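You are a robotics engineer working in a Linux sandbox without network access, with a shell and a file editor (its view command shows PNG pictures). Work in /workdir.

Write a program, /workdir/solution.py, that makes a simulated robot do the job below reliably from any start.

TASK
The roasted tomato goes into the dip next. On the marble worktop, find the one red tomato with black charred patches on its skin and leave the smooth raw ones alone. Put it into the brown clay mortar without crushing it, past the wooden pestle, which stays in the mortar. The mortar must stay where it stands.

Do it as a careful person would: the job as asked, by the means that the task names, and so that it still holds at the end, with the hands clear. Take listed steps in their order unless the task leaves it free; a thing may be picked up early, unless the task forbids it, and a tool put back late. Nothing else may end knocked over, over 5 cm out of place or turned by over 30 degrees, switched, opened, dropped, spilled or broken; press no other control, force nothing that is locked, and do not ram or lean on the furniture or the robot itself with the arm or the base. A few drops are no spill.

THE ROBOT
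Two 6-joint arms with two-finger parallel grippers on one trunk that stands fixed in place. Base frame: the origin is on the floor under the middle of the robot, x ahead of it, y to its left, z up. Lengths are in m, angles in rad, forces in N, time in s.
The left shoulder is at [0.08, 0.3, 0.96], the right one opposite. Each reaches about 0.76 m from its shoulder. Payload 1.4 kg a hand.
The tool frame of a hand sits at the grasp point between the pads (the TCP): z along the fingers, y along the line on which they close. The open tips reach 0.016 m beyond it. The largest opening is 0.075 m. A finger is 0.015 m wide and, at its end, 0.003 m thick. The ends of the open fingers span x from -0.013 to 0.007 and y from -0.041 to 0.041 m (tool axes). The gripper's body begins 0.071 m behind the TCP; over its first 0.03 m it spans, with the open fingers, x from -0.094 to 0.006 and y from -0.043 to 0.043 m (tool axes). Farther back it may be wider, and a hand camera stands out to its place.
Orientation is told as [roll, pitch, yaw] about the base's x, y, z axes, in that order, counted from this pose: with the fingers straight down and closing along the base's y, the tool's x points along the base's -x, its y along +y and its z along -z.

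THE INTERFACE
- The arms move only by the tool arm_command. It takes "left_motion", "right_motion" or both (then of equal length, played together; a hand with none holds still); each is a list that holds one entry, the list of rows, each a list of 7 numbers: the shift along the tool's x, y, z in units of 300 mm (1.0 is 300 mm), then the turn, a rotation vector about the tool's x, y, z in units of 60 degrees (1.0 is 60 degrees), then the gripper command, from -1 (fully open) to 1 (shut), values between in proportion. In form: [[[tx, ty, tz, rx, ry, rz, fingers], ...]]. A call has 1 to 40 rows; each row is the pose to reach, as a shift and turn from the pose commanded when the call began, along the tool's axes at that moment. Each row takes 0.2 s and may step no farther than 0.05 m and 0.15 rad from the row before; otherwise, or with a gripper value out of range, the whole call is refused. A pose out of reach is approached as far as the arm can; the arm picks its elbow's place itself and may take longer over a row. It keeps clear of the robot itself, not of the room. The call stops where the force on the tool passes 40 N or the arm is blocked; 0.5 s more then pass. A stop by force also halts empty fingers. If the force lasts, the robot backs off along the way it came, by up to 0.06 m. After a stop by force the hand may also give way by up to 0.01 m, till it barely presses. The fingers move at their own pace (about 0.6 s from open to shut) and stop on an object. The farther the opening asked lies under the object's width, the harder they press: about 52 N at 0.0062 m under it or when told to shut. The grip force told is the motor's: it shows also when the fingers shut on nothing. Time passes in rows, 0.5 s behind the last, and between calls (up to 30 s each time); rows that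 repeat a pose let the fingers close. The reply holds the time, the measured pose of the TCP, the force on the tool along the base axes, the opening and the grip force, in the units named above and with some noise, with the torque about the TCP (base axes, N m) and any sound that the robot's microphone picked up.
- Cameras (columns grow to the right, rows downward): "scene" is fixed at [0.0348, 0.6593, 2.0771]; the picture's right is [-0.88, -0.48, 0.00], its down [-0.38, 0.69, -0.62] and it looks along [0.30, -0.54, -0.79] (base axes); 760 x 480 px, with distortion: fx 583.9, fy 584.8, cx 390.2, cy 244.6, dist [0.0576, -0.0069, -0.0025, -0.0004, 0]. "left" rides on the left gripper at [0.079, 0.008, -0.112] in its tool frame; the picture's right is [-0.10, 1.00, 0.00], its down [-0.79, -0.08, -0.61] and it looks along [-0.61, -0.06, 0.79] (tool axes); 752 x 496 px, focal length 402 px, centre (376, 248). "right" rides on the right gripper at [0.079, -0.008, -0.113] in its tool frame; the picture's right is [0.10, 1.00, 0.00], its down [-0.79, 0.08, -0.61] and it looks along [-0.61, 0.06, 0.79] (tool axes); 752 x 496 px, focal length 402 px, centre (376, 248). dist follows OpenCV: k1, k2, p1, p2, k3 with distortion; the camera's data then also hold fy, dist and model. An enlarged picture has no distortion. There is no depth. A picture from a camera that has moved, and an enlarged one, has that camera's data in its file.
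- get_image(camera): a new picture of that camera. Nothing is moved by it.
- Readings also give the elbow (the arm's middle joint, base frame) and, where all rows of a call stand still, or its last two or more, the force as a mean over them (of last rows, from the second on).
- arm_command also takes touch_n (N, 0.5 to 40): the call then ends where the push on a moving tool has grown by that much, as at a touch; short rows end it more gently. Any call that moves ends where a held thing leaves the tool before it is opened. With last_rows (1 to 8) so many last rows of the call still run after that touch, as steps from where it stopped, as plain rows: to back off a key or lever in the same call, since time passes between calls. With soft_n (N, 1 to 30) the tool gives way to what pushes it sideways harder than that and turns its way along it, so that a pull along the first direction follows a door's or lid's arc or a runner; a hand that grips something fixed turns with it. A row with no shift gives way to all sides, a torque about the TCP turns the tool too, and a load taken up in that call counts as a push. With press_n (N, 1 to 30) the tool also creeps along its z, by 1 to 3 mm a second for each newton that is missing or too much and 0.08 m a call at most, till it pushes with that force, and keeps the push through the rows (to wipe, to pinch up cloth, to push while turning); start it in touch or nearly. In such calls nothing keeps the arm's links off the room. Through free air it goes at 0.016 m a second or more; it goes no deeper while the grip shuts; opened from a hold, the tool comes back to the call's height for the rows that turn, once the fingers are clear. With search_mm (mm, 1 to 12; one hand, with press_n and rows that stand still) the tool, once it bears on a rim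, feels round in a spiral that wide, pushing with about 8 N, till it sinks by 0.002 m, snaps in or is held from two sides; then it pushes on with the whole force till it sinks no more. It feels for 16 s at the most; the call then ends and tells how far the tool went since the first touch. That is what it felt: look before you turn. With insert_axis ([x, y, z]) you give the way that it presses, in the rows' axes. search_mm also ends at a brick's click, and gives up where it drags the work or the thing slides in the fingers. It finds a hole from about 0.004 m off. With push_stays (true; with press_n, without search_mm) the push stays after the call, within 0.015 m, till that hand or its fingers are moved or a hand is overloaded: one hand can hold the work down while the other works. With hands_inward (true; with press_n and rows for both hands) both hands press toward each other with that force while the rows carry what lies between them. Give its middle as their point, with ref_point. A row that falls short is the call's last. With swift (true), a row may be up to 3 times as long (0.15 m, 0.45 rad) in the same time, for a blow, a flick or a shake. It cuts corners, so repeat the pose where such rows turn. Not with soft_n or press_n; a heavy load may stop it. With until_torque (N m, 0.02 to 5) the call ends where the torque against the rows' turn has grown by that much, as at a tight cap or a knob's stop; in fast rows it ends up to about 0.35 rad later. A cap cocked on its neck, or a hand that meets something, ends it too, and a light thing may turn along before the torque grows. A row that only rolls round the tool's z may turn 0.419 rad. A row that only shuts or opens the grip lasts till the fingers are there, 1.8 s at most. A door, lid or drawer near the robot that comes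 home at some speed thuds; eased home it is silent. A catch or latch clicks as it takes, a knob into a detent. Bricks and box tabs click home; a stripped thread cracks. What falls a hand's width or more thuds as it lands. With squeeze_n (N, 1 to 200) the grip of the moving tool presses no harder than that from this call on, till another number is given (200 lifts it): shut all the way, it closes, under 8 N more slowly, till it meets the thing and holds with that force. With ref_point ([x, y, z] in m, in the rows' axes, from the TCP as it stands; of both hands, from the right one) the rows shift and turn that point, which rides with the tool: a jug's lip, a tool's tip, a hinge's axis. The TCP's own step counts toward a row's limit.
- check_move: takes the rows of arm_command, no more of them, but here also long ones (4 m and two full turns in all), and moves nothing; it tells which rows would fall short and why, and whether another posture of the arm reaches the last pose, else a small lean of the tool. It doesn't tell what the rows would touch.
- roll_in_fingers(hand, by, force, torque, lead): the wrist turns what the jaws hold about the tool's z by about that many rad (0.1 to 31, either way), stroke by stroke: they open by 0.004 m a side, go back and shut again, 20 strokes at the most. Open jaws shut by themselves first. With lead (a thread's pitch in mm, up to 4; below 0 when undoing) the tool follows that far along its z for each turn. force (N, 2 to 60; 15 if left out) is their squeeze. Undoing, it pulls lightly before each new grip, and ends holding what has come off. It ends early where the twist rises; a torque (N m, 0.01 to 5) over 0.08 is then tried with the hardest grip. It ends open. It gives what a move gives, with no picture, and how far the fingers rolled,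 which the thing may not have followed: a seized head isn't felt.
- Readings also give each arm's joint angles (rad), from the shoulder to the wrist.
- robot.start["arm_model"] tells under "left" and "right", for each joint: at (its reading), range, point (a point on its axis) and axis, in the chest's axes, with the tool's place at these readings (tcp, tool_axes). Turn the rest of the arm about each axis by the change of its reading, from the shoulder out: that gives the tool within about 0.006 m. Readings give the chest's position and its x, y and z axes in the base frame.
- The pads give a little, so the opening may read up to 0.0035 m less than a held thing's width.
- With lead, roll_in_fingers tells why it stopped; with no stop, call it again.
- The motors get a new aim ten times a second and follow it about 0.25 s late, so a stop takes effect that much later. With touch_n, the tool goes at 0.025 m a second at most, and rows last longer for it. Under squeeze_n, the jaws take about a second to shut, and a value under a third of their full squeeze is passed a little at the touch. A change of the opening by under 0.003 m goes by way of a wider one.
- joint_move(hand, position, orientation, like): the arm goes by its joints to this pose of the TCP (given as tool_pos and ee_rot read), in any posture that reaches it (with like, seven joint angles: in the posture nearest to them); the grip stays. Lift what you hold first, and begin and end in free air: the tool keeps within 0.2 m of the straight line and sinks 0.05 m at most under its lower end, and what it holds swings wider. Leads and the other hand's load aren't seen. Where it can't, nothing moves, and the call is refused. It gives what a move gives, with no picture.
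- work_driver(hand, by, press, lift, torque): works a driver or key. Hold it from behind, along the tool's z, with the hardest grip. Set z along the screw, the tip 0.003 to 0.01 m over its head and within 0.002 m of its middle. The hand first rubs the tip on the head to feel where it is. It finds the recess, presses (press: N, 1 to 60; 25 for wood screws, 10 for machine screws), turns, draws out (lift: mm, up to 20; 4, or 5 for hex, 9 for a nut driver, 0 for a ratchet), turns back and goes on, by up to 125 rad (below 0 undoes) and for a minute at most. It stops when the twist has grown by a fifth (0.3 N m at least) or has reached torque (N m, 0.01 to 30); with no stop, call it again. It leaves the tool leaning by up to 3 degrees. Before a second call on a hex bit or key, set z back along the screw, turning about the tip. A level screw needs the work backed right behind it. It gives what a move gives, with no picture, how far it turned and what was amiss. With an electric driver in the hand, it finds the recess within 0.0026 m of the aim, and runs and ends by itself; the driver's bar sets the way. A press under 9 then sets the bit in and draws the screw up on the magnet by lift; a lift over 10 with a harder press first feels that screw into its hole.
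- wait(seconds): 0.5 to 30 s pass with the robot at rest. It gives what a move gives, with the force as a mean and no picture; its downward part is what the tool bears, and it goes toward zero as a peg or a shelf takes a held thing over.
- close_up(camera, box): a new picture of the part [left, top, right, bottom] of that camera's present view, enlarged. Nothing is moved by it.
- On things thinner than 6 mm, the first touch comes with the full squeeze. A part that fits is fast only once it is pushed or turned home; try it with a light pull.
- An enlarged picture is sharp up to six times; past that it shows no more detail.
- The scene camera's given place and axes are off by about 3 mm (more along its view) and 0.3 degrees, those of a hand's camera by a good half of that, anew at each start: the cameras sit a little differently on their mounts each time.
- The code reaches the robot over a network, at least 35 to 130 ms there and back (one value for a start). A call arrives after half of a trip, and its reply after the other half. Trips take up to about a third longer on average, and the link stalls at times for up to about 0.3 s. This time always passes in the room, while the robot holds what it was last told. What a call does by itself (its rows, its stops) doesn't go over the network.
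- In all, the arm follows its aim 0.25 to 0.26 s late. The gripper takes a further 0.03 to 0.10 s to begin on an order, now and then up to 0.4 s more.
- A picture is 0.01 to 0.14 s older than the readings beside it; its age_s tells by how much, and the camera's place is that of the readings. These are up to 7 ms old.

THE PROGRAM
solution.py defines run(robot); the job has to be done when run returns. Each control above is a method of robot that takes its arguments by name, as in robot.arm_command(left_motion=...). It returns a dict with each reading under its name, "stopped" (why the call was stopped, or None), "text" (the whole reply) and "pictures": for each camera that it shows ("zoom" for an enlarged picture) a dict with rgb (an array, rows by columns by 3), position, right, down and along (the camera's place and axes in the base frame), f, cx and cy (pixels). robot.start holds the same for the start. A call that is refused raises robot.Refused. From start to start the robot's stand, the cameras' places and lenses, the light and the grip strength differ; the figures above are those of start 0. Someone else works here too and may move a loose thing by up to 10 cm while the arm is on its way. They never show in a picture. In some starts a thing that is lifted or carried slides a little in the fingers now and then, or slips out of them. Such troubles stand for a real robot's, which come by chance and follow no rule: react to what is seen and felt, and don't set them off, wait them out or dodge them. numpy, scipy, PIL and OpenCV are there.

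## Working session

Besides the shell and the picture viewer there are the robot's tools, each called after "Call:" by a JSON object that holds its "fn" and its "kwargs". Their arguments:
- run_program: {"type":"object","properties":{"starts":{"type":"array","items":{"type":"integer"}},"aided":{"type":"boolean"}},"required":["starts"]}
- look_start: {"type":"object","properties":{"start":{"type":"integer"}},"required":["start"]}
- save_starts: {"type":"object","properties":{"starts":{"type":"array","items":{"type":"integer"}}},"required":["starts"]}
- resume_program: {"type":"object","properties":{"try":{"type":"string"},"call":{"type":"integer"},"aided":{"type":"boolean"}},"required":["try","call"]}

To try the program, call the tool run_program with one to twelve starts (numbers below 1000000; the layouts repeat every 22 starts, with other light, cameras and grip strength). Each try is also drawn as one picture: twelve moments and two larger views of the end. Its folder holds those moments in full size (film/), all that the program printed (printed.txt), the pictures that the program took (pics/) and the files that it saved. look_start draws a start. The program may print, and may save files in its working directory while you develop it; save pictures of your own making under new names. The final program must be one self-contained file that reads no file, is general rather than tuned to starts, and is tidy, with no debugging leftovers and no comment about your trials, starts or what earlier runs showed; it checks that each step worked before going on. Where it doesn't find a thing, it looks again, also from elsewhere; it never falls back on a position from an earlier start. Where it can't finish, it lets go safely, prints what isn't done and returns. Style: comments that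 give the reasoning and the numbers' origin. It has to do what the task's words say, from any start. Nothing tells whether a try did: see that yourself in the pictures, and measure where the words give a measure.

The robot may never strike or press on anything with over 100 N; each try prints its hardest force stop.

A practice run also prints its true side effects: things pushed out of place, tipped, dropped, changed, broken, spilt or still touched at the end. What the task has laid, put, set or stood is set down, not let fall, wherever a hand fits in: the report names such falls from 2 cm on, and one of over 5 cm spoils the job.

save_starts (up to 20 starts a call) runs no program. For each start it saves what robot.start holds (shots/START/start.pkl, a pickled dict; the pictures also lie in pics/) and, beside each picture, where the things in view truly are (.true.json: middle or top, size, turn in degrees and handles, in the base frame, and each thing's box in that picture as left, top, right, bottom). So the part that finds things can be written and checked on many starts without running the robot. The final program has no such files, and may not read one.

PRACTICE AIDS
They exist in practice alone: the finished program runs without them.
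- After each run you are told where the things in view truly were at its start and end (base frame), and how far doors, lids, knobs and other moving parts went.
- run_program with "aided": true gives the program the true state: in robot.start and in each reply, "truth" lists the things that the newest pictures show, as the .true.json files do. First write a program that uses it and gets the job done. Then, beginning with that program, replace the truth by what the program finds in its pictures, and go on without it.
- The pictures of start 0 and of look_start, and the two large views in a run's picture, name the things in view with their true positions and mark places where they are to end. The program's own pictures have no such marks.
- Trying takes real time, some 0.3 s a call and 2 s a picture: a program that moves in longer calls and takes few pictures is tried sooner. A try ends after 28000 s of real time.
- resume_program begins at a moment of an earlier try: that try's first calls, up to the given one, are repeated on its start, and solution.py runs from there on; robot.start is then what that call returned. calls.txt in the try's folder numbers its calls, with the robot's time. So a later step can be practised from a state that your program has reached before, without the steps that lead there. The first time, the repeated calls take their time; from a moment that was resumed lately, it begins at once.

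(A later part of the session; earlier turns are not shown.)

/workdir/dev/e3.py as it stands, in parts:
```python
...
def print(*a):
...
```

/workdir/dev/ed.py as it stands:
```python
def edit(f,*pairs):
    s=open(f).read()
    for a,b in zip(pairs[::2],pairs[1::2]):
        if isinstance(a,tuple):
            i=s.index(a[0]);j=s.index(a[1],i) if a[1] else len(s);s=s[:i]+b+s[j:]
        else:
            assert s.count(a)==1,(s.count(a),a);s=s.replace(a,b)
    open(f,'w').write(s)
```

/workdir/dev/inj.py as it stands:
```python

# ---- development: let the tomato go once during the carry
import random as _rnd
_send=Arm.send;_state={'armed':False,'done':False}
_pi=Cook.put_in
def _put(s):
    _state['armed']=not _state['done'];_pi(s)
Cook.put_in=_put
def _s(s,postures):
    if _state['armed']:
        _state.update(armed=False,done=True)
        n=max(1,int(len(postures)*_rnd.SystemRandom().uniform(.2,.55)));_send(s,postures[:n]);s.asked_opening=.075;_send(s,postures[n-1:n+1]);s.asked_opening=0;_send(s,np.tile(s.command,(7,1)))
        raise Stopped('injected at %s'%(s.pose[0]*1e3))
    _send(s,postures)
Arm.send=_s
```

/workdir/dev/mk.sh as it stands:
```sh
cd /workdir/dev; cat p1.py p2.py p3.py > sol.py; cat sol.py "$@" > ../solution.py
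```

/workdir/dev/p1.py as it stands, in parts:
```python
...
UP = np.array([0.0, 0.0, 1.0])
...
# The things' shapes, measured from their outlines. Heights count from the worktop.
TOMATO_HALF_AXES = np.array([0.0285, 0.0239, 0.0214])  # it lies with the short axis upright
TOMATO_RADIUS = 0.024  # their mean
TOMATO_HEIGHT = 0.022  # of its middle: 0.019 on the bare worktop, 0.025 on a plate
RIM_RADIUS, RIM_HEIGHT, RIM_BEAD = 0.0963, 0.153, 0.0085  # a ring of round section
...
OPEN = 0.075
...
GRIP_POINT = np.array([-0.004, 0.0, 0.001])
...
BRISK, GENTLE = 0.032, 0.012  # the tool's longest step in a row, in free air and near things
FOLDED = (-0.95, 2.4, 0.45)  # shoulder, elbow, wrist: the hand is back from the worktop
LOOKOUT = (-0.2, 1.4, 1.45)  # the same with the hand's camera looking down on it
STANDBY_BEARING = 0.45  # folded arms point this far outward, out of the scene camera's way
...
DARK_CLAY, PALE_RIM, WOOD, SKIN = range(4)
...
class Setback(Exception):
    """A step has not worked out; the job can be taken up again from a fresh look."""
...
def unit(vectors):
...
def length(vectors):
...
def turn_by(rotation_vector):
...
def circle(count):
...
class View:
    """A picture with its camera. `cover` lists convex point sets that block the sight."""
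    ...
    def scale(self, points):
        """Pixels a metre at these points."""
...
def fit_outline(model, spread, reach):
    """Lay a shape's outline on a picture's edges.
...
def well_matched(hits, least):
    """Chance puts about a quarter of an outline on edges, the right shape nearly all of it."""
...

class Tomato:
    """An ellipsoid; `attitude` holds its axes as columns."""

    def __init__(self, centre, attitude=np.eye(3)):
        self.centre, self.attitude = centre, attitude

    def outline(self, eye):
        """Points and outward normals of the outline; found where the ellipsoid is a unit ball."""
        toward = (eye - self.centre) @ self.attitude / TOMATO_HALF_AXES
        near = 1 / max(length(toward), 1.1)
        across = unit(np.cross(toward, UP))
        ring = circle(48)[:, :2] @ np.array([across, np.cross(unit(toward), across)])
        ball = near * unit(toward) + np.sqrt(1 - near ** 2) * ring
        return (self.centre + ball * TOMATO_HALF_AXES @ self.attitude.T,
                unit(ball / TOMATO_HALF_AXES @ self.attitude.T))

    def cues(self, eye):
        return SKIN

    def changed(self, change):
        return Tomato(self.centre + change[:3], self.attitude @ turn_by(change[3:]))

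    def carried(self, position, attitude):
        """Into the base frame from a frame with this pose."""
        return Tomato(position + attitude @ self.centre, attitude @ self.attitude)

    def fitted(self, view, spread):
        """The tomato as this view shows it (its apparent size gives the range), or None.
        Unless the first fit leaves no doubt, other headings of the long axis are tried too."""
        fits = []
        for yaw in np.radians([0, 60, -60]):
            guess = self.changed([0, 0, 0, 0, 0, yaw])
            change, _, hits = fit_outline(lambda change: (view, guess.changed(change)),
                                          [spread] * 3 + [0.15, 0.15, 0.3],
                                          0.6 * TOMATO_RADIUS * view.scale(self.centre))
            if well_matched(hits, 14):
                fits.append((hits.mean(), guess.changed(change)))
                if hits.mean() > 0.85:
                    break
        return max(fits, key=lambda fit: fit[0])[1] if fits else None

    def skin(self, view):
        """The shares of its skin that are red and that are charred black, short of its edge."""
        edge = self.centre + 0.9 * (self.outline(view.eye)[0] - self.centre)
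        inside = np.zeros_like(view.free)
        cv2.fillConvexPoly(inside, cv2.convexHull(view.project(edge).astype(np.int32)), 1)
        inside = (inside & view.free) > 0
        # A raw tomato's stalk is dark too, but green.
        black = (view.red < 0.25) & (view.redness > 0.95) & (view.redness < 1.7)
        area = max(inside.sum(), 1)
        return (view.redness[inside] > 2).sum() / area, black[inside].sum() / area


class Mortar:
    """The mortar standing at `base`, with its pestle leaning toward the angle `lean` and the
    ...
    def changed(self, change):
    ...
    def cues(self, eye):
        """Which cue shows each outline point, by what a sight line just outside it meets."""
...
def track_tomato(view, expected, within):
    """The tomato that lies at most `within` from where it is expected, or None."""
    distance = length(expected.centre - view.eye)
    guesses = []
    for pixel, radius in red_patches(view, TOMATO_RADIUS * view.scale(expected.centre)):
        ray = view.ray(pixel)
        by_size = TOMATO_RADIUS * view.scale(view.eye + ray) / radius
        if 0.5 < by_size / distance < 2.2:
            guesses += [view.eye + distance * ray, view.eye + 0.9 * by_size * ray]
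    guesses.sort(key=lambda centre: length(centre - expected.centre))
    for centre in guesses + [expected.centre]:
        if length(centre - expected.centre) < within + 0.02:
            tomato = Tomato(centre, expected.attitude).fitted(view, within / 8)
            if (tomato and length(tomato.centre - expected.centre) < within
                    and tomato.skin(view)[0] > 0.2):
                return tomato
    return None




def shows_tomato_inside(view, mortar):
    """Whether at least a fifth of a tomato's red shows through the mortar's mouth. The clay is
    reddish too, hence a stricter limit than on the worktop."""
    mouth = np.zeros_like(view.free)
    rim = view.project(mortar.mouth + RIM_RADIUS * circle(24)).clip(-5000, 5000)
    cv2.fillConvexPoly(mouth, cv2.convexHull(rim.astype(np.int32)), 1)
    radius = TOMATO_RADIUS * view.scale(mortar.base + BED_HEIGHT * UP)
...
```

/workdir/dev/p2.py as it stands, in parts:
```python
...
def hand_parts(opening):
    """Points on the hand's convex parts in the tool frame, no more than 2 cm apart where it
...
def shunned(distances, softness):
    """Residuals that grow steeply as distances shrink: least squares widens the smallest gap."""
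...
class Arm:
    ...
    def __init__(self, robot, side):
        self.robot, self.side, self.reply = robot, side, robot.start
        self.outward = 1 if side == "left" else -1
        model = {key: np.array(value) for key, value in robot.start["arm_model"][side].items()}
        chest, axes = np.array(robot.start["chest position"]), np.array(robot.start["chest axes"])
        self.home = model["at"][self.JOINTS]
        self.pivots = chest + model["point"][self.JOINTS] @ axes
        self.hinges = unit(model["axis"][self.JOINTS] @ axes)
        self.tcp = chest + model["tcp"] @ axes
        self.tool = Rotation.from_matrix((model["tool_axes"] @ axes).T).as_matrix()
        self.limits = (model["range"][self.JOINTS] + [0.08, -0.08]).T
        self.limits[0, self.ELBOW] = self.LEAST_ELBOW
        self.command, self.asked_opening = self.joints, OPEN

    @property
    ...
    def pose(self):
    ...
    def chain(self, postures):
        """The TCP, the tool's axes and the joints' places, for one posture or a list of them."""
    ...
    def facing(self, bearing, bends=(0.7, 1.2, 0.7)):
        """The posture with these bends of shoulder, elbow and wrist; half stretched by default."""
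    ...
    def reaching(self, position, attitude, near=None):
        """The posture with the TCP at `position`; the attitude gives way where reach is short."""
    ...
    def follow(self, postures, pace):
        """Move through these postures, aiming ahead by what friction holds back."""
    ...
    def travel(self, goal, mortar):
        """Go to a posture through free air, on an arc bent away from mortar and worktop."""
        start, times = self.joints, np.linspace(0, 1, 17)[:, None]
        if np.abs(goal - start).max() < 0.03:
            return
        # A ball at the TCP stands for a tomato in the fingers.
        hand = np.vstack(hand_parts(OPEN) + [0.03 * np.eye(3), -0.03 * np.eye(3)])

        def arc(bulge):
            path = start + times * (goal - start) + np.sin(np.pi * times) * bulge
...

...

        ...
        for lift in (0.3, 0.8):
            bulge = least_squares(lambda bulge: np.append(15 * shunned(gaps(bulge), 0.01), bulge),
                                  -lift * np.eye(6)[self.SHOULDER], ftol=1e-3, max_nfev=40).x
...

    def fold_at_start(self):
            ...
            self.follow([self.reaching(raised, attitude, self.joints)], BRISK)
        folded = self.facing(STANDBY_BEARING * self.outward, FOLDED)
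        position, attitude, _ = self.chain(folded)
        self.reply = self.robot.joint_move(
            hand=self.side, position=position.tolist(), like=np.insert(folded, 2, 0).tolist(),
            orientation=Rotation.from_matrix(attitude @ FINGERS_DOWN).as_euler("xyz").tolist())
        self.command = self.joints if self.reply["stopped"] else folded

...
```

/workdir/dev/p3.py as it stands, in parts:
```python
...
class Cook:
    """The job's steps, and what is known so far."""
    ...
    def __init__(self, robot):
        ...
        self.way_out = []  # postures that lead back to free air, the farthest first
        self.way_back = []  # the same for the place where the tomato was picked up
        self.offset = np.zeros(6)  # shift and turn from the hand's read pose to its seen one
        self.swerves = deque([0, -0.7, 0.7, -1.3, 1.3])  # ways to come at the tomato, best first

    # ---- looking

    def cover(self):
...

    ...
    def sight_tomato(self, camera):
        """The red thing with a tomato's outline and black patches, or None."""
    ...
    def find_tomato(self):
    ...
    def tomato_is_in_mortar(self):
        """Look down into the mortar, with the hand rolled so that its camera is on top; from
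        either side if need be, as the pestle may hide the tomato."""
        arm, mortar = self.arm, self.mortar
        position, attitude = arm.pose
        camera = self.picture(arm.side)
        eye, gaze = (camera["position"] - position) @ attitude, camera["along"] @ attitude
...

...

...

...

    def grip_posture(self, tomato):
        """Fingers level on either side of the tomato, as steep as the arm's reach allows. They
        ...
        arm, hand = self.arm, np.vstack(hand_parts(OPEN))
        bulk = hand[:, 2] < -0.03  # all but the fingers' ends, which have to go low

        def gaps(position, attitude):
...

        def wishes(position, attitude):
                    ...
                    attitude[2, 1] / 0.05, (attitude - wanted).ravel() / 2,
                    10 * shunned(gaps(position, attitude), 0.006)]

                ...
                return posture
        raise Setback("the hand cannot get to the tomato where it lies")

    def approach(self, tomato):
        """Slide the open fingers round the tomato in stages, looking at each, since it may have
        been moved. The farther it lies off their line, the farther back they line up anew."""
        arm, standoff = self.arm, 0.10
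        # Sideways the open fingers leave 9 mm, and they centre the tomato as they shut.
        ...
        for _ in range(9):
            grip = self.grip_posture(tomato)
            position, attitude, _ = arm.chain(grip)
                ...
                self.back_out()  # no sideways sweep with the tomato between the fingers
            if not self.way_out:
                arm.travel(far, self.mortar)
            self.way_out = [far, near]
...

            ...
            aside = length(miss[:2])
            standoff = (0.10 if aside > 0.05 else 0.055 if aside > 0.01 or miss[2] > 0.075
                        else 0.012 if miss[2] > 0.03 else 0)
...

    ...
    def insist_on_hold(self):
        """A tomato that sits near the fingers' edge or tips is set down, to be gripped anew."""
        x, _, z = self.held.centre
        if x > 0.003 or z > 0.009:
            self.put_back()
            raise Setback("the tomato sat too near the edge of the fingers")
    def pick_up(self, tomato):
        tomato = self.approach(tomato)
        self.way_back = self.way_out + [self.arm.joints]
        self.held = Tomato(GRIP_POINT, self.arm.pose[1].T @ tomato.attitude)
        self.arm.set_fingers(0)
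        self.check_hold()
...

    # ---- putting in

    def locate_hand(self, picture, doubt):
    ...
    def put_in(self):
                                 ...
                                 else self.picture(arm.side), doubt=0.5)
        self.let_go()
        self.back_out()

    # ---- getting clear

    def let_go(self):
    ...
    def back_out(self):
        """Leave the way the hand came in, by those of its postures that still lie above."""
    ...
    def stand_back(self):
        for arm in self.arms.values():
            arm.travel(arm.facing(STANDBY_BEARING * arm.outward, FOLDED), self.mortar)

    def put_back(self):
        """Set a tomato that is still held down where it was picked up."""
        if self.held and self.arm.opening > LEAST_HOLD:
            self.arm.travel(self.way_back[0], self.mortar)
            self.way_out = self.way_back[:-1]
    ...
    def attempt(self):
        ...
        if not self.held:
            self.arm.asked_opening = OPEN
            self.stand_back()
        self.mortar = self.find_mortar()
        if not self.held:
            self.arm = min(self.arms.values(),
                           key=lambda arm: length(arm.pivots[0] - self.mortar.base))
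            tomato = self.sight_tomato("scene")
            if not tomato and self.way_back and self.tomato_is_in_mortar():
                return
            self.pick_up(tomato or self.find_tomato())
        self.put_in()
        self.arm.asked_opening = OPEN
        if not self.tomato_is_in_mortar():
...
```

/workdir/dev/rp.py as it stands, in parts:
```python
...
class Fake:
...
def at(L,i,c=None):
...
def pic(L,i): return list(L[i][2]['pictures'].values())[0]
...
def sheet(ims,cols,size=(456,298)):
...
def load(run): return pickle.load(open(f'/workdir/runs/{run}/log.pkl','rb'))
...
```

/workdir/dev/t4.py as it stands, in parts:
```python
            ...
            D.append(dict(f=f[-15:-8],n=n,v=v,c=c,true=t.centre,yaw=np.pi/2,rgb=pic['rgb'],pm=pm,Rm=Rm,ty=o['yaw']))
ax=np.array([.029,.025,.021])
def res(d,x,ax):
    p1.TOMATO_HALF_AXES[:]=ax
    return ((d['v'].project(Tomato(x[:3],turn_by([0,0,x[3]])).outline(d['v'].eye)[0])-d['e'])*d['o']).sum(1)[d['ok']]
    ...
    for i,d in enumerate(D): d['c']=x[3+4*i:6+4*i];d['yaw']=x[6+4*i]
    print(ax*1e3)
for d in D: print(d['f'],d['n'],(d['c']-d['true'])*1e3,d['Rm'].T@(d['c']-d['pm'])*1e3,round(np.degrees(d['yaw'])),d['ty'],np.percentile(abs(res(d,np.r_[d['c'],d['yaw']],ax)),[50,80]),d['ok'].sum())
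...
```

Call:
{"fn": "run_program", "kwargs": {"starts": [0,25,29,38,11,14]}}

```text
start 0: the program ran to its end; ended at 122 s after 77 calls; force stops 0; side effects: none; picture: runs/011_start0/film.png
truly, at the start (base frame, m): roasted tomato middle [0.55, 0.059, 0.925], turned -90.0 degrees; clay mortar middle [0.57, -0.2, 0.981], turned -90.0 degrees; top drawer middle [0.597, -0.4, 0.779], slid to 0.0 (shut 0.0, open 0.475); side plate middle [0.55, 0.06, 0.91], turned -90.0 degrees; wooden pestle middle [0.629, -0.173, 1.058], turned -168.0 degrees; kitchen scale tare button middle [0.684, 0.36, 0.919], slid to -0.0 (shut 0.0, open 0.002); second drawer middle [0.597, -0.4, 0.635], slid to 0.0 (shut 0.0, open 0.475); left cupboard door middle [0.399, 0.199, 0.51], turned to 0.0 degrees (shut 0.0, open 108.0)
truly, at the end (base frame, m): roasted tomato middle [0.542, -0.22, 0.963], turned -73.0 degrees; clay mortar middle [0.57, -0.2, 0.981], turned -90.0 degrees; roasted shallot piece middle [0.566, -0.226, 0.935], turned -7.0 degrees; roasted shallot piece middle [0.582, -0.238, 0.933], turned 11.0 degrees; wooden pestle middle [0.629, -0.173, 1.058], turned -168.0 degrees; kitchen scale tare button middle [0.684, 0.36, 0.919], slid to -0.0 (shut 0.0, open 0.002); top drawer middle [0.597, -0.4, 0.779], slid to 0.0 (shut 0.0, open 0.475)
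truly, parts that move: top drawer slides from 0 (shut) to 475 (open) mm: 0 at the start, 0 to 0 on the way, 0 at the end; kitchen scale tare button slides from 0 (shut) to 2 (open) mm: -0 at the start, -0 to -0 on the way, -0 at the end; second drawer slides from 0 (shut) to 475 (open) mm: 0 at the start, 0 to 0 on the way, 0 at the end; left cupboard door turns from 0 (shut) to 108 (open) degrees: 0 at the start, 0 to 0 on the way, 0 at the end
Setback: injected at [ 493.7   24.8 1066.9]
Done: the roasted tomato lies in the mortar, which stands where it stood.

start 25: the program ran to its end; ended at 95 s after 62 calls; force stops 0; side effects: none; picture: runs/011_start25/film.png
truly, at the start (base frame, m): roasted tomato middle [0.55, 0.059, 0.925], turned -90.0 degrees; clay mortar middle [0.57, -0.2, 0.981], turned -90.0 degrees; top drawer middle [0.597, -0.4, 0.779], slid to 0.0 (shut 0.0, open 0.475); side plate middle [0.55, 0.06, 0.91], turned -90.0 degrees; wooden pestle middle [0.629, -0.173, 1.058], turned -168.0 degrees; kitchen scale tare button middle [0.684, 0.36, 0.919], slid to -0.0 (shut 0.0, open 0.002); second drawer middle [0.597, -0.4, 0.635], slid to 0.0 (shut 0.0, open 0.475); left cupboard door middle [0.399, 0.199, 0.51], turned to 0.0 degrees (shut 0.0, open 108.0)
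truly, at the end (base frame, m): roasted tomato middle [0.547, -0.231, 0.964], turned -53.0 degrees; clay mortar middle [0.57, -0.2, 0.981], turned -90.0 degrees; wooden pestle middle [0.629, -0.173, 1.058], turned -168.0 degrees
truly, parts that move: top drawer slides from 0 (shut) to 475 (open) mm: 0 at the start, 0 to 0 on the way, 0 at the end; kitchen scale tare button slides from 0 (shut) to 2 (open) mm: -0 at the start, -0 to -0 on the way, -0 at the end; second drawer slides from 0 (shut) to 475 (open) mm: 0 at the start, 0 to 0 on the way, 0 at the end; left cupboard door turns from 0 (shut) to 108 (open) degrees: 0 at the start, 0 to 0 on the way, 0 at the end
Setback: injected at [ 500.2   18.4 1065.8]
Done: the roasted tomato lies in the mortar, which stands where it stood.

start 29: the program ran to its end; ended at 88 s after 57 calls; force stops 0; side effects: none; picture: runs/011_start29/film.png
truly, at the start (base frame, m): roasted tomato middle [0.5, 0.009, 0.925], turned -90.0 degrees; clay mortar middle [0.52, -0.25, 0.981], turned -90.0 degrees; side plate middle [0.5, 0.01, 0.91], turned -90.0 degrees; top drawer middle [0.547, -0.45, 0.779], slid to 0.0 (shut 0.0, open 0.475); wooden pestle middle [0.579, -0.223, 1.058], turned -168.0 degrees; tongs middle [0.736, 0.235, 0.915], turned 2.0 degrees
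truly, at the end (base frame, m): roasted tomato middle [0.487, -0.267, 0.969], turned -90.0 degrees; clay mortar middle [0.52, -0.25, 0.981], turned -90.0 degrees; wooden pestle middle [0.579, -0.223, 1.058], turned -168.0 degrees
truly, parts that move: top drawer slides from 0 (shut) to 475 (open) mm: 0 at the start, 0 to 0 on the way, 0 at the end; kitchen scale tare button slides from 0 (shut) to 2 (open) mm: -0 at the start, -0 to -0 on the way, -0 at the end; second drawer slides from 0 (shut) to 475 (open) mm: 0 at the start, 0 to 0 on the way, 0 at the end
Setback: injected at [ 472.4  -42.6 1094.4]
Done: the roasted tomato lies in the mortar, which stands where it stood.

start 38: the program ran to its end; ended at 95 s after 61 calls; force stops 0; side effects: none; picture: runs/011_start38/film.png
truly, at the start (base frame, m): roasted tomato middle [0.5, 0.059, 0.925], turned -90.0 degrees; clay mortar middle [0.52, -0.2, 0.981], turned -90.0 degrees; top drawer middle [0.547, -0.4, 0.779], slid to 0.0 (shut 0.0, open 0.475); kitchen scale tare button middle [0.634, 0.36, 0.919], slid to -0.0 (shut 0.0, open 0.002)
truly, at the end (base frame, m): roasted tomato middle [0.487, -0.218, 0.972], turned -93.0 degrees; clay mortar middle [0.52, -0.2, 0.981], turned -90.0 degrees; wooden pestle middle [0.579, -0.173, 1.058], turned -167.0 degrees; kitchen scale tare button middle [0.634, 0.36, 0.919], slid to -0.0 (shut 0.0, open 0.002); top drawer middle [0.547, -0.4, 0.779], slid to 0.0 (shut 0.0, open 0.475)
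truly, parts that move: top drawer slides from 0 (shut) to 475 (open) mm: 0 at the start, 0 to 0 on the way, 0 at the end; kitchen scale tare button slides from 0 (shut) to 2 (open) mm: -0 at the start, -0 to -0 on the way, -0 at the end; second drawer slides from 0 (shut) to 475 (open) mm: 0 at the start, 0 to 0 on the way, 0 at the end
Setback: injected at [ 459.     9.5 1078. ]
Done: the roasted tomato lies in the mortar, which stands where it stood.

start 11: the program ran to its end; ended at 94 s after 59 calls; force stops 0; side effects: none; picture: runs/011_start11/film.png
truly, at the start (base frame, m): roasted tomato middle [0.5, 0.059, 0.925], turned -90.0 degrees; clay mortar middle [0.52, -0.2, 0.981], turned -90.0 degrees; side plate middle [0.5, 0.06, 0.91], turned -90.0 degrees; kitchen scale tare button middle [0.634, 0.36, 0.919], slid to -0.0 (shut 0.0, open 0.002); top drawer middle [0.547, -0.4, 0.779], slid to 0.0 (shut 0.0, open 0.475); wooden pestle middle [0.579, -0.173, 1.058], turned -168.0 degrees; tongs middle [0.736, 0.285, 0.915], turned 2.0 degrees; kitchen scale middle [0.72, 0.415, 0.909], turned -90.0 degrees
truly, at the end (base frame, m): roasted tomato middle [0.492, -0.223, 0.967], turned -77.0 degrees; clay mortar middle [0.52, -0.2, 0.981], turned -90.0 degrees; wooden pestle middle [0.579, -0.173, 1.058], turned -168.0 degrees; top drawer middle [0.547, -0.4, 0.779], slid to 0.0 (shut 0.0, open 0.475); kitchen scale tare button middle [0.634, 0.36, 0.919], slid to -0.0 (shut 0.0, open 0.002); side plate middle [0.5, 0.06, 0.91], turned -90.0 degrees
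truly, parts that move: kitchen scale tare button slides from 0 (shut) to 2 (open) mm: -0 at the start, -0 to -0 on the way, -0 at the end; top drawer slides from 0 (shut) to 475 (open) mm: 0 at the start, 0 to 0 on the way, 0 at the end; left cupboard door turns from 0 (shut) to 108 (open) degrees: 0 at the start, 0 to 0 on the way, 0 at the end; second drawer slides from 0 (shut) to 475 (open) mm: 0 at the start, 0 to 0 on the way, 0 at the end
Setback: injected at [ 457.8  -31.7 1125.1]
Done: the roasted tomato lies in the mortar, which stands where it stood.

start 14: the program ran to its end; ended at 224 s after 168 calls; force stops 0; side effects: roasted tomato was dropped, not set down; roasted tomato was let fall 21 cm into its place; picture: runs/011_start14/film.png
truly, at the start (base frame, m): roasted tomato middle [0.5, 0.059, 0.925], turned -90.0 degrees; clay mortar middle [0.52, -0.2, 0.981], turned -90.0 degrees; side plate middle [0.5, 0.06, 0.91], turned -90.0 degrees; kitchen scale tare button middle [0.634, 0.36, 0.919], slid to -0.0 (shut 0.0, open 0.002); top drawer middle [0.547, -0.4, 0.779], slid to 0.0 (shut 0.0, open 0.475); tongs middle [0.736, 0.285, 0.915], turned 2.0 degrees; wooden pestle middle [0.579, -0.173, 1.058], turned -168.0 degrees; kitchen scale middle [0.72, 0.415, 0.909], turned -90.0 degrees
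truly, at the end (base frame, m): roasted tomato middle [0.498, -0.07, 0.924], turned -110.0 degrees; clay mortar middle [0.52, -0.2, 0.981], turned -90.0 degrees; wooden pestle middle [0.579, -0.173, 1.058], turned -168.0 degrees; kitchen scale tare button middle [0.634, 0.36, 0.919], slid to -0.0 (shut 0.0, open 0.002); top drawer middle [0.547, -0.4, 0.779], slid to 0.0 (shut 0.0, open 0.475); side plate middle [0.5, 0.06, 0.91], turned -90.0 degrees
truly, parts that move: kitchen scale tare button slides from 0 (shut) to 2 (open) mm: -0 at the start, -0 to -0 on the way, -0 at the end; top drawer slides from 0 (shut) to 475 (open) mm: 0 at the start, 0 to 0 on the way, 0 at the end
Setback: injected at [ 470.7  -95.6 1157.6]
Setback: the hand cannot get to the tomato where it lies
Setback: the hand cannot get to the tomato where it lies
Setback: the hand cannot get to the tomato where it lies
Setback: the hand cannot get to the tomato where it lies
Setback: the hand cannot get to the tomato where it lies
Not done: the roasted tomato has not been seen lying in the mortar.
```

```bash
cd /workdir/dev; python3 st.py 011; grep -H "sight_tomato \[" ../runs/011*/out.txt | cut -c12-
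```

```text
0 6t h-2.7,-0.4,4.1 h-2.9,-1.,3.9 trackNone sight_tomato! tomato_is_in_mortar! trackNone sight_tomato! trackNone sight_tomato! 15t h-2.4,-0.8,0.5 h-2.,-1.3,0.8 h-1.2,-0.7,0.2 h-1.3,-0.8,-0.1 go [-29.2 -16.8 83.3] [ 3.4 13.4 8.1 4.9] 
11 6t h-2.1,-0.8,3.4 h-2.6,-1.2,3.9 8t h0.1,-0.6,5.1 h0.2,-0.6,5. h0.3,-0.4,5.2 h0.5,-0.9,5.5 go [-29.8 -18.7 78.6] [5.2 9.2 5. 2.5] 
14 6t h-4.1,-1.,3.3 h-4.2,-1.7,3.5 trackNone sight_tomato! tomato_is_in_mortar! trackNone sight_tomato! trackNone sight_tomato! trackNone trackNone trackNone trackNone sight_tomato! trackNone sight_tomato! tomato_is_in_mortar! trackNone sight_tomato! trackNone sight_tomato! trackNone trackNone trackNone trackNone sight_tomato! trackNone sight_tomato! tomato_is_in_mortar! trackNone sight_tomato! trackNone sight_tomato! trackNone trackNone trackNone trackNone trackNone sight_tomato! trackNone sight_tomato! tomato_is_in_mortar! trackNone sight_tomato! trackNone sight_tomato! trackNone trackNone trackNone trackNone sight_tomato! trackNone sight_tomato! tomato_is_in_mortar! trackNone sight_tomato! trackNone sight_tomato! trackNone trackNone trackNone trackNone sight_tomato!
25 7t h-4.,3.5,0.7 h-4.5,2.4,3.8 7t h-4.7,1.8,2.1 h-4.1,3.7,0.6 h-4.5,2.8,1.8 h-4.2,2.8,1.7 go [-21.7 -22.6 79.7] [1.7 9.8 9. 0.2] 
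29 6t h-4.5,1.6,1.2 h-5.,0.9,1.2 7t h-2.4,1.2,2.9 h-2.,1.,2.8 h-2.6,1.,3.4 h-2.7,1.3,3.8 go [-32.3 -15.5 77. ] [ 4.3 5.6 3.9 -1.2] 
38 6t h-5.1,-3.5,2.3 h-4.5,-3.7,2.2 9t h-5.1,-4.1,2.5 h-5.2,-3.9,2.8 h-5.7,-3.4,3.5 h-6.9,-2.3,4.9 go [-26.6 -17.8 78.7] [4. 9.7 8.1 2. ] 
_start0/out.txt:   # sight_tomato [546.4  65.9 922. ] 0.3s
_start0/out.txt:   # sight_tomato [534.6  43.4 921.3] 0.2s
_start11/out.txt:   # sight_tomato [500.1  63.5 922. ] 0.2s
_start11/out.txt:   # sight_tomato [551.7  96.2 922. ] 0.2s
_start14/out.txt:   # sight_tomato [495.4  57.3 922. ] 0.2s
_start14/out.txt:   # sight_tomato [486.1 -68.  922. ] 0.3s
_start14/out.txt:   # sight_tomato [486.9 -67.9 921.3] 0.3s
_start14/out.txt:   # sight_tomato [486.4 -68.3 921.2] 0.2s
_start14/out.txt:   # sight_tomato [486.3 -68.2 921.4] 0.2s
_start14/out.txt:   # sight_tomato [486.5 -68.6 921.6] 0.3s
_start25/out.txt:   # sight_tomato [547.7  66.2 922. ] 0.2s
_start25/out.txt:   # sight_tomato [504.3  35.1 922. ] 0.2s
_start29/out.txt:   # sight_tomato [503.4  12.2 922. ] 0.3s
_start29/out.txt:   # sight_tomato [479.7 -30.7 922. ] 0.2s
_start38/out.txt:   # sight_tomato [500.5  54.7 922. ] 0.2s
_start38/out.txt:   # sight_tomato [468.7  34.5 922. ] 0.3s
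```

```bash
cd /workdir/dev; cat > t9.py <<'EOF'
from rp import *
ims=[]
for run,mx in (('011_start0',1),('011_start14',6)):
    L=load(run);idx=[]
    for l in open(f'../runs/{run}/out.txt'):
        if l[0].isdigit(): last=int(l.split()[0])
        if ('track None' in l or 'sight_tomato [' in l) and last>12: idx.append(last)
    for i in ([idx[0],idx[3]] if mx==1 else [idx[0],idx[3],idx[4],idx[5]]):
        c=at(L,i);P=pic(L,i);v=View(P,c.cover(),.003);im=P['rgb'][:,:,::-1].copy();im[v.free==0]//=2
        cv2.drawContours(im,cv2.findContours((v.redness>2).astype(np.uint8),cv2.RETR_LIST,1)[0],-1,(0,255,0),1);ims.append(im);print(run,i,L[i][1])
sheet(ims,3)
EOF
python3 t9.py
```

```text
011_start0 28 {'camera': 'scene', 'box': [287, 246, 363, 322]}
011_start0 48 {'camera': 'right', 'box': [223, 124, 364, 265]}
011_start14 28 {'camera': 'scene', 'box': [442, 81, 495, 133]}
011_start14 44 {'camera': 'right', 'box': [142, 73, 306, 236]}
011_start14 45 {'camera': 'right', 'box': [0, 193, 57, 295]}
011_start14 46 {'camera': 'right', 'box': [244, 246, 329, 331]}
```

View /workdir/view/a.png

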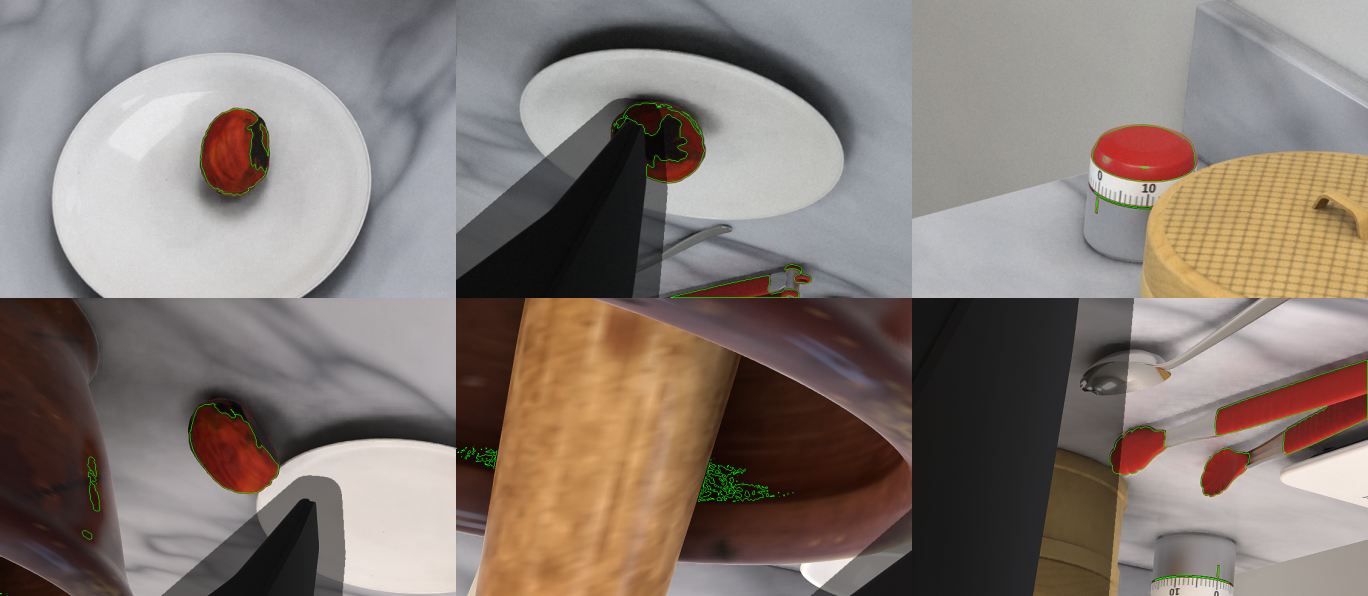

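```bash
cd /workdir/dev; python3 - <<'EOF'
from ed import edit
edit('p1.py',
("TOMATO_HALF_AXES =","TOMATO_HEIGHT ="),'''TOMATO_HALF_AXES = np.array([0.0285, 0.024, 0.020])  # it mostly lies with the short one upright
TOMATO_ROUNDING = 0.017  # its shoulders are fuller than an ellipsoid's
TOMATO_RADIUS = 0.024  # the mean
''',
('class Tomato:','    def cues(self, eye):\n        return SKIN'),'''class Tomato:
    """An ellipsoid core with an even layer round it; `attitude` holds its axes as columns."""

    def __init__(self, centre, attitude=np.eye(3)):
        self.centre, self.attitude = centre, attitude

    def bulge(self, normals):
        """From its middle to the points of its skin that have these normals."""
        core = self.attitude * (TOMATO_HALF_AXES - TOMATO_ROUNDING)
        return unit(normals @ core) @ core.T + TOMATO_ROUNDING * normals

    def outline(self, eye):
        """The points where sight lines graze it, and the normals there."""
        toward, distance = unit(eye - self.centre), max(length(eye - self.centre), 0.04)
        across = unit(np.cross(toward, UP))
        ring = circle(48)[:, :2] @ np.array([across, np.cross(toward, across)])
        near = (self.bulge(ring) * ring).sum(axis=1, keepdims=True) / distance
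        normals = near * toward + np.sqrt(1 - near ** 2) * ring
        return self.centre + self.bulge(normals), normals

''')
s=open('t4.py').read()
s=s.replace("p1.TOMATO_HALF_AXES[:]=ax","p1.TOMATO_HALF_AXES[:]=ax;p1.TOMATO_ROUNDING=RR").replace("ax=np.array([.029,.025,.021])","import sys;RR=float(sys.argv[1]);ax=np.array([.029,.025,.0205])")
s=s[:s.index("    print(ax*1e3)")]+"print(RR,ax*1e3,np.mean([np.mean(np.minimum(abs(res(d,np.r_[d['c'],d['yaw']],ax)),4)) for d in D]),np.median([d['Rm'].T@(d['c']-d['pm'])*1e3 for d in D if d['n']=='t2'],axis=0))\n"
open('t4b.py','w').write(s)
EOF
(for r in 0.0 0.016; do python3 t4b.py $r; done) & (for r in 0.018 0.0195; do python3 t4b.py $r; done); wait
```

```text
0.018 [28.  23.7 21.7] 0.943700248525047 [0.1 0.7 8.7]
0.0 [28.5 24.  21.3] 1.020881535501492 [2.  0.5 4.7]
0.016 [28.2 24.  21.1] 0.9915953584393961 [2.  0.6 5.1]
0.0195 [27.9 23.7 21.7] 0.978246264674291 [-0.1  0.7  9. ]/workdir/dev/p1.py:241: RuntimeWarning: invalid value encountered in sqrt
  normals = near * toward + np.sqrt(1 - near ** 2) * ring
/workdir/dev/p1.py:241: RuntimeWarning: invalid value encountered in sqrt
  normals = near * toward + np.sqrt(1 - near ** 2) * ring
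/workdir/dev/p1.py:241: RuntimeWarning: invalid value encountered in sqrt
  normals = near * toward + np.sqrt(1 - near ** 2) * ring
```

```bash
cd /workdir/dev; python3 - <<'EOF'
from ed import edit
edit('p1.py',
"[0.0285, 0.024, 0.020])  # it mostly lies with the short one upright","[0.0285, 0.024, 0.0213])  # an ellipsoid, mostly lying flat",
"TOMATO_ROUNDING = 0.017  # its shoulders are fuller than an ellipsoid's\n","",
"An ellipsoid core with an even layer round it;","An ellipsoid;",
'''        core = self.attitude * (TOMATO_HALF_AXES - TOMATO_ROUNDING)
        return unit(normals @ core) @ core.T + TOMATO_ROUNDING * normals
''','''        half_axes = self.attitude * TOMATO_HALF_AXES
        return unit(normals @ half_axes) @ half_axes.T
''',
("    def fitted(self","    def skin(self"),'''    def fitted(self, view, spread):
        """The tomato as this view shows it (its apparent size gives the range), or None.
        Unless the first fit leaves no doubt, it is also tried turned and rolled on its side."""
        fits = []
        for yaw, roll in product(np.radians([0, 60, -60]), np.radians([0, 90])):
            guess = Tomato(self.centre, turn_by(yaw * UP) @ self.attitude @ turn_by([roll, 0, 0]))
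            change, _, hits = fit_outline(lambda change: (view, guess.changed(change)),
                                          [spread] * 3 + [0.5 if roll else 0.15] * 2 + [0.3],
                                          0.6 * TOMATO_RADIUS * view.scale(self.centre))
            if well_matched(hits, 14):
                fits.append((hits.mean() - (0.1 if roll else 0), guess.changed(change)))
                if fits[-1][0] > 0.9:
                    break
        return max(fits, key=lambda fit: fit[0])[1] if fits else None

''')
EOF
sh mk.sh dbg.py
cat > t10.py <<'EOF'
from rp import *
import re
for run in sys.argv[1:]:
    L=load(run);lines=open(f'../runs/{run}/out.txt').readlines();t=None;held=None;o=[]
    for j,l in enumerate(lines):
        if l[0].isdigit(): i=int(l.split()[0])
        nxt=lines[j+1] if j+1<len(lines) else ''
        if '# track (' in l:
            c=at(L,i);v=View(pic(L,i),c.cover(),.002);p,R=c.arm.pose
            if L[i][0]=='close_up':
                if 'sight_tomato [' not in nxt: continue
                t=track_tomato(v,Tomato(np.array(re.search(r'\[(.*?)\]',nxt)[1].split(),float)/1e3),.08);held=None;o.append('| up %.2f'%t.attitude[2,2]);continue
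            if 'check_hold' in nxt:
                held=held or Tomato(GRIP_POINT,R.T@t.attitude);t=track_tomato(v,held.carried(p,R),.025);held=t.carried(-p@R,R.T)
                o.append('(%.1f %.1f) %.1f'%(held.centre[0]*1e3,held.centre[2]*1e3,(2*held.bulge(np.array([0,1.,0]))[1]-c.arm.opening)*1e3))
            else: t=track_tomato(v,t,.13) or t
    print(run,*o)
EOF
python3 t10.py 009_start0 009_start5 008_start25 010_start{0,3,15} & python3 t10.py 011_start{0,25,29,38,11}; wait
```

```text
009_start0 | up 1.00 (-2.6 6.2) 1.4 | up 1.00 (1.0 6.9) 4.4 (0.7 8.2) 3.9
009_start5 | up 1.00 (-1.3 5.0) -1.1 | up 1.00 (-3.0 5.2) 0.4 (-3.8 5.6) -0.1 (-3.5 5.6) -0.8
008_start25 | up 1.00 (-2.5 2.0) 0.6 (-3.9 5.4) 0.0 (-3.1 8.7) -0.1
010_start0 | up 1.00 (-2.0 3.4) -1.6 (-1.4 2.9) -2.0 (-1.1 2.4) -2.0 (-0.9 2.6) -1.9
010_start3 | up 1.00 (-1.8 4.3) 5.1 (-1.5 4.5) 5.0 (-1.8 4.4) 5.3 (-1.8 4.3) 5.5
010_start15 | up 1.00 (-4.6 1.2) 1.1 (-4.2 0.6) 1.0 (-5.2 1.3) -0.0 (-5.4 3.0) -4.1
011_start0 | up 1.00 (-2.6 3.6) -1.0 (-2.1 2.5) -0.9 | up 0.21 (-3.6 1.0) -3.6 (-3.1 0.5) -3.1 (-2.4 0.8) -3.1 (-2.5 0.6) -3.1
011_start25 | up 1.00 (-3.5 3.8) -1.5 (-3.3 3.0) -1.5 | up 0.97 (-4.5 1.7) 1.6 (-4.4 0.7) 3.6 (-5.0 2.2) 3.8 (-5.0 2.6) 3.9
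011_start29 | up 1.00 (-4.2 0.8) 2.1 (-4.9 1.0) 1.3 | up 1.00 (-2.4 2.9) 0.2 (-2.1 2.8) -0.0 (-2.4 2.9) -0.7 (-2.6 3.5) -1.1
011_start38 | up 1.00 (-5.2 2.3) 1.1 (-4.4 2.2) 1.4 | up 1.00 (-4.9 1.8) -1.9 (-4.8 2.5) 3.3 (-5.2 2.9) 2.0 (-6.1 3.9) 0.7
011_start11 | up 1.00 (-2.2 3.5) 1.1 (-2.8 4.0) 0.5 | up 1.00 (-0.2 5.3) 0.4 (-0.3 5.6) 0.1 (-0.5 6.1) -1.0 (-0.3 6.5) -1.4
```

```bash
cd /workdir/dev; python3 - <<'EOF'
from ed import edit
edit('p3.py',
("        self.way_back = []","        self.offset = np.zeros(6)  #"),'''        self.home = None  # where the tomato was first seen
        self.source = None  # the tomato as it lay when it was last picked up
        self.slack = 0.006  # how far from the grip point it may sit toward the fingers' edge
''',
('    def grip_posture(self','        bulk = hand'),'''    def grip_posture(self, arm, tomato):
        """Fingers level on either side of the tomato, as steep as the arm's reach allows. They
        come straight from the shoulder, or swerved where that is blocked; None if nothing fits."""
        hand = np.vstack(hand_parts(OPEN))
''',
"10 * shunned(gaps(position, attitude), 0.006)]","20 * shunned(gaps(position, attitude), 0.005)]",
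'''        raise Setback("the hand cannot get to the tomato where it lies")
''','''        return None

    def grip_line(self, tomato, standoffs):
        """Postures that lie these distances back from the grip, along the fingers."""
        grip = self.grip_posture(self.arm, tomato)
        if grip is None:
            raise Setback("the hand cannot get to the tomato's place")
        position, attitude, _ = self.arm.chain(grip)
        return [self.arm.reaching(position - back * attitude[:, 2], attitude, grip)
                for back in standoffs]
''',
('            grip = self.grip_posture(tomato)','            if not self.way_out:\n                arm.travel(far'),'''            far, near, goal = self.grip_line(tomato, (FAR, NEAR, standoff))
            if standoff >= NEAR and length(tomato.centre - arm.pose[0]) < NEAR - 0.01:
                self.back_out()  # no sideways sweep with the tomato between the fingers
''',
"self.arm, 0.10","self.arm, FAR",
"standoff = (0.10 if aside > 0.05 else 0.055 if aside > 0.01 or miss[2] > 0.075","standoff = (FAR if aside > 0.05 else NEAR if aside > 0.01 or miss[2] > NEAR + 0.02",
('        x, _, z = self.held.centre','            self.put_back()'),'''        # Weight draws it toward the corner of tip and straight edge, across the camera's sight.
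        if (self.held.centre - GRIP_POINT) @ (0.7, 0, 0.7) > self.slack:
            self.slack += 0.002  # where it lies, a better grip may not be had
''',
'''        tomato = self.approach(tomato)
        self.way_back = self.way_out + [self.arm.joints]
        self.held = Tomato(GRIP_POINT, self.arm.pose[1].T @ tomato.attitude)
''','''        self.arm.asked_opening = OPEN
        self.source = self.approach(tomato)
        self.held = Tomato(GRIP_POINT, self.arm.pose[1].T @ self.source.attitude)
''',
'''    # ---- putting in
''','''    def fetch(self, tomato):
        """Get the tomato into the hand on the mortar's side. If it has rolled to where only the
        other hand gets at it, that one first brings it back to where it lay at first."""
        worker, helper = sorted(self.arms.values(),
                                key=lambda arm: length(arm.pivots[0] - self.mortar.base))
        if self.home is None:
            self.home = tomato.centre
        if self.grip_posture(worker, tomato) is None and length(tomato.centre - self.home) > 0.03:
            self.stand_back()
            self.arm = helper
            self.pick_up(tomato)
            # The height is the one just measured with this hand, plus that of a plate.
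            self.source = Tomato(np.append(self.home[:2], self.source.centre[2] + 0.006))
            self.put_back()
            self.stand_back()
            tomato = self.find_tomato()
        helper.travel(helper.folded, self.mortar)
        self.arm = worker
        self.pick_up(tomato)

    # ---- putting in
''',
("            self.arm.travel(self.way_back[0]","            self.let_go()\n            self.back_out()\n\n    # ---- the whole"),'''            slid = max(self.held.centre[2] - GRIP_POINT[2], 0)
            far, near, down = self.grip_line(self.source, (FAR, NEAR, slid + 0.002))
            self.arm.travel(far, self.mortar)
            self.way_out = [far, near]
            self.arm.follow([near, down], GENTLE)
''',
"arm.travel(arm.facing(STANDBY_BEARING * arm.outward, FOLDED), self.mortar)","arm.travel(arm.folded, self.mortar)",
("            self.arm = min(self.arms.values(),","        self.put_in()\n"),'''            tomato = self.sight_tomato("scene")
            if not tomato and self.source and self.tomato_is_in_mortar():
                return
            self.fetch(tomato or self.find_tomato())
''',
"        arm, mortar = self.arm, self.mortar\n        position, attitude = arm.pose\n","        arm, mortar = self.nearest_arms()[0], self.mortar\n        position, attitude = arm.pose\n",
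'''sorted(self.arms.values(),
                                key=lambda arm: length(arm.pivots[0] - self.mortar.base))''',"self.nearest_arms()",
"    # ---- looking\n",'''    def nearest_arms(self):
        return sorted(self.arms.values(), key=lambda arm: length(arm.pivots[0] - self.mortar.base))

    # ---- looking
''')
edit('p2.py',
"        self.command, self.asked_opening = self.joints, OPEN\n","        self.folded = self.facing(STANDBY_BEARING * self.outward, FOLDED)\n        self.command, self.asked_opening = self.joints, OPEN\n",
"        folded = self.facing(STANDBY_BEARING * self.outward, FOLDED)\n        position, attitude, _ = self.chain(folded)","        position, attitude, _ = self.chain(self.folded)",
"position=position.tolist(), like=np.insert(folded, 2, 0).tolist(),","position=position.tolist(), like=np.insert(self.folded, 2, 0).tolist(),",
"else folded","else self.folded",
"np.append(15 * shunned(gaps(bulge), 0.01), bulge)","np.append(20 * shunned(gaps(bulge), 0.008), bulge)")
edit('p1.py',"FOLDED = (","FAR, NEAR = 0.10, 0.055  # standoffs before the grip: fingertips well clear, and 15 mm clear\nFOLDED = (")
EOF
sed -i 's/uniform(.2,.55)/uniform(.5,.62)/' inj.py; sh mk.sh dbg.py inj.py
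cat > t11.py <<'EOF'
from rp import *
r=Fake([(0,0,pickle.load(open(f'../shots/0/start.pkl','rb')))]);c=Cook(r)
mx=float(sys.argv[1]);c.mortar=M=Mortar(np.r_[mx,-.2,.9],np.radians(24.6));out=[]
ys=np.arange(.2,-.21,-.04)
for x in np.arange(.68,.35,-.04):
    row=[]
    for y in ys:
        t=Tomato(np.r_[x,y,.922]);s='  o'
        if np.hypot(x-mx,y+.2)>.08:
            q=c.grip_posture(c.arms['right'],t)
            if q is not None: R=c.arm.chain(q)[1];s='%3d'%np.degrees(np.arctan2(-R[0,1],R[1,1]))
            else: s='  L' if c.grip_posture(c.arms['left'],t) is not None else '  -'
        row.append(s)
    out.append('%.2f '%x+' '.join(row))
print('     '+' '.join('%3d'%round(y*100) for y in ys));print('\n'.join(out))
EOF
export OMP_NUM_THREADS=1; python3 t11.py .57 & python3 t11.py .52; wait
```

```text
      20  16  12   8   4   0  -4  -8 -12 -16 -20
0.68   L   L   L   L   L -19   -   -   -   -   -
0.64   L   L   L   L  25   4   L   L   -   -   o
0.60   L   L  39  35  30  11   0   L   -   o   o
0.56   L  42  40  37  34  22  25   L   -   o   o
0.52  47  45  42  39  36  32  15   L   -   o   o
0.48  49  47  44  42  38  35  31  40   -   -   -
0.44  52  50  47  44  41  38  34  43 -22 -17   L
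0.40  55  53  51  48  44  41  37  32  47  13  12
0.36  59  56  54  51  48  44  40  36  30  24  18
      20  16  12   8   4   0  -4  -8 -12 -16 -20
0.68   L   L   L   L  56 -14   -   -   -   -   -
0.64   L   L   L   L  21   4   L  -4   -   -   -
0.60   L   L  39  35  27   6  26   L   -   -   o
0.56   L  42  40  37  33  11  30   -   -   o   o
0.52  47  45  42  39  36  26  20   -   o   o   o
0.48  49  47  44  42  38  34  38   -   -   o   o
0.44  52  50  47  44  41  38  29  36   -   -   -
0.40  55  53  51  48  44  41  37  42 -37   L   -
0.36  59  56  54  51  48  44  40  36  52 -15  12
```

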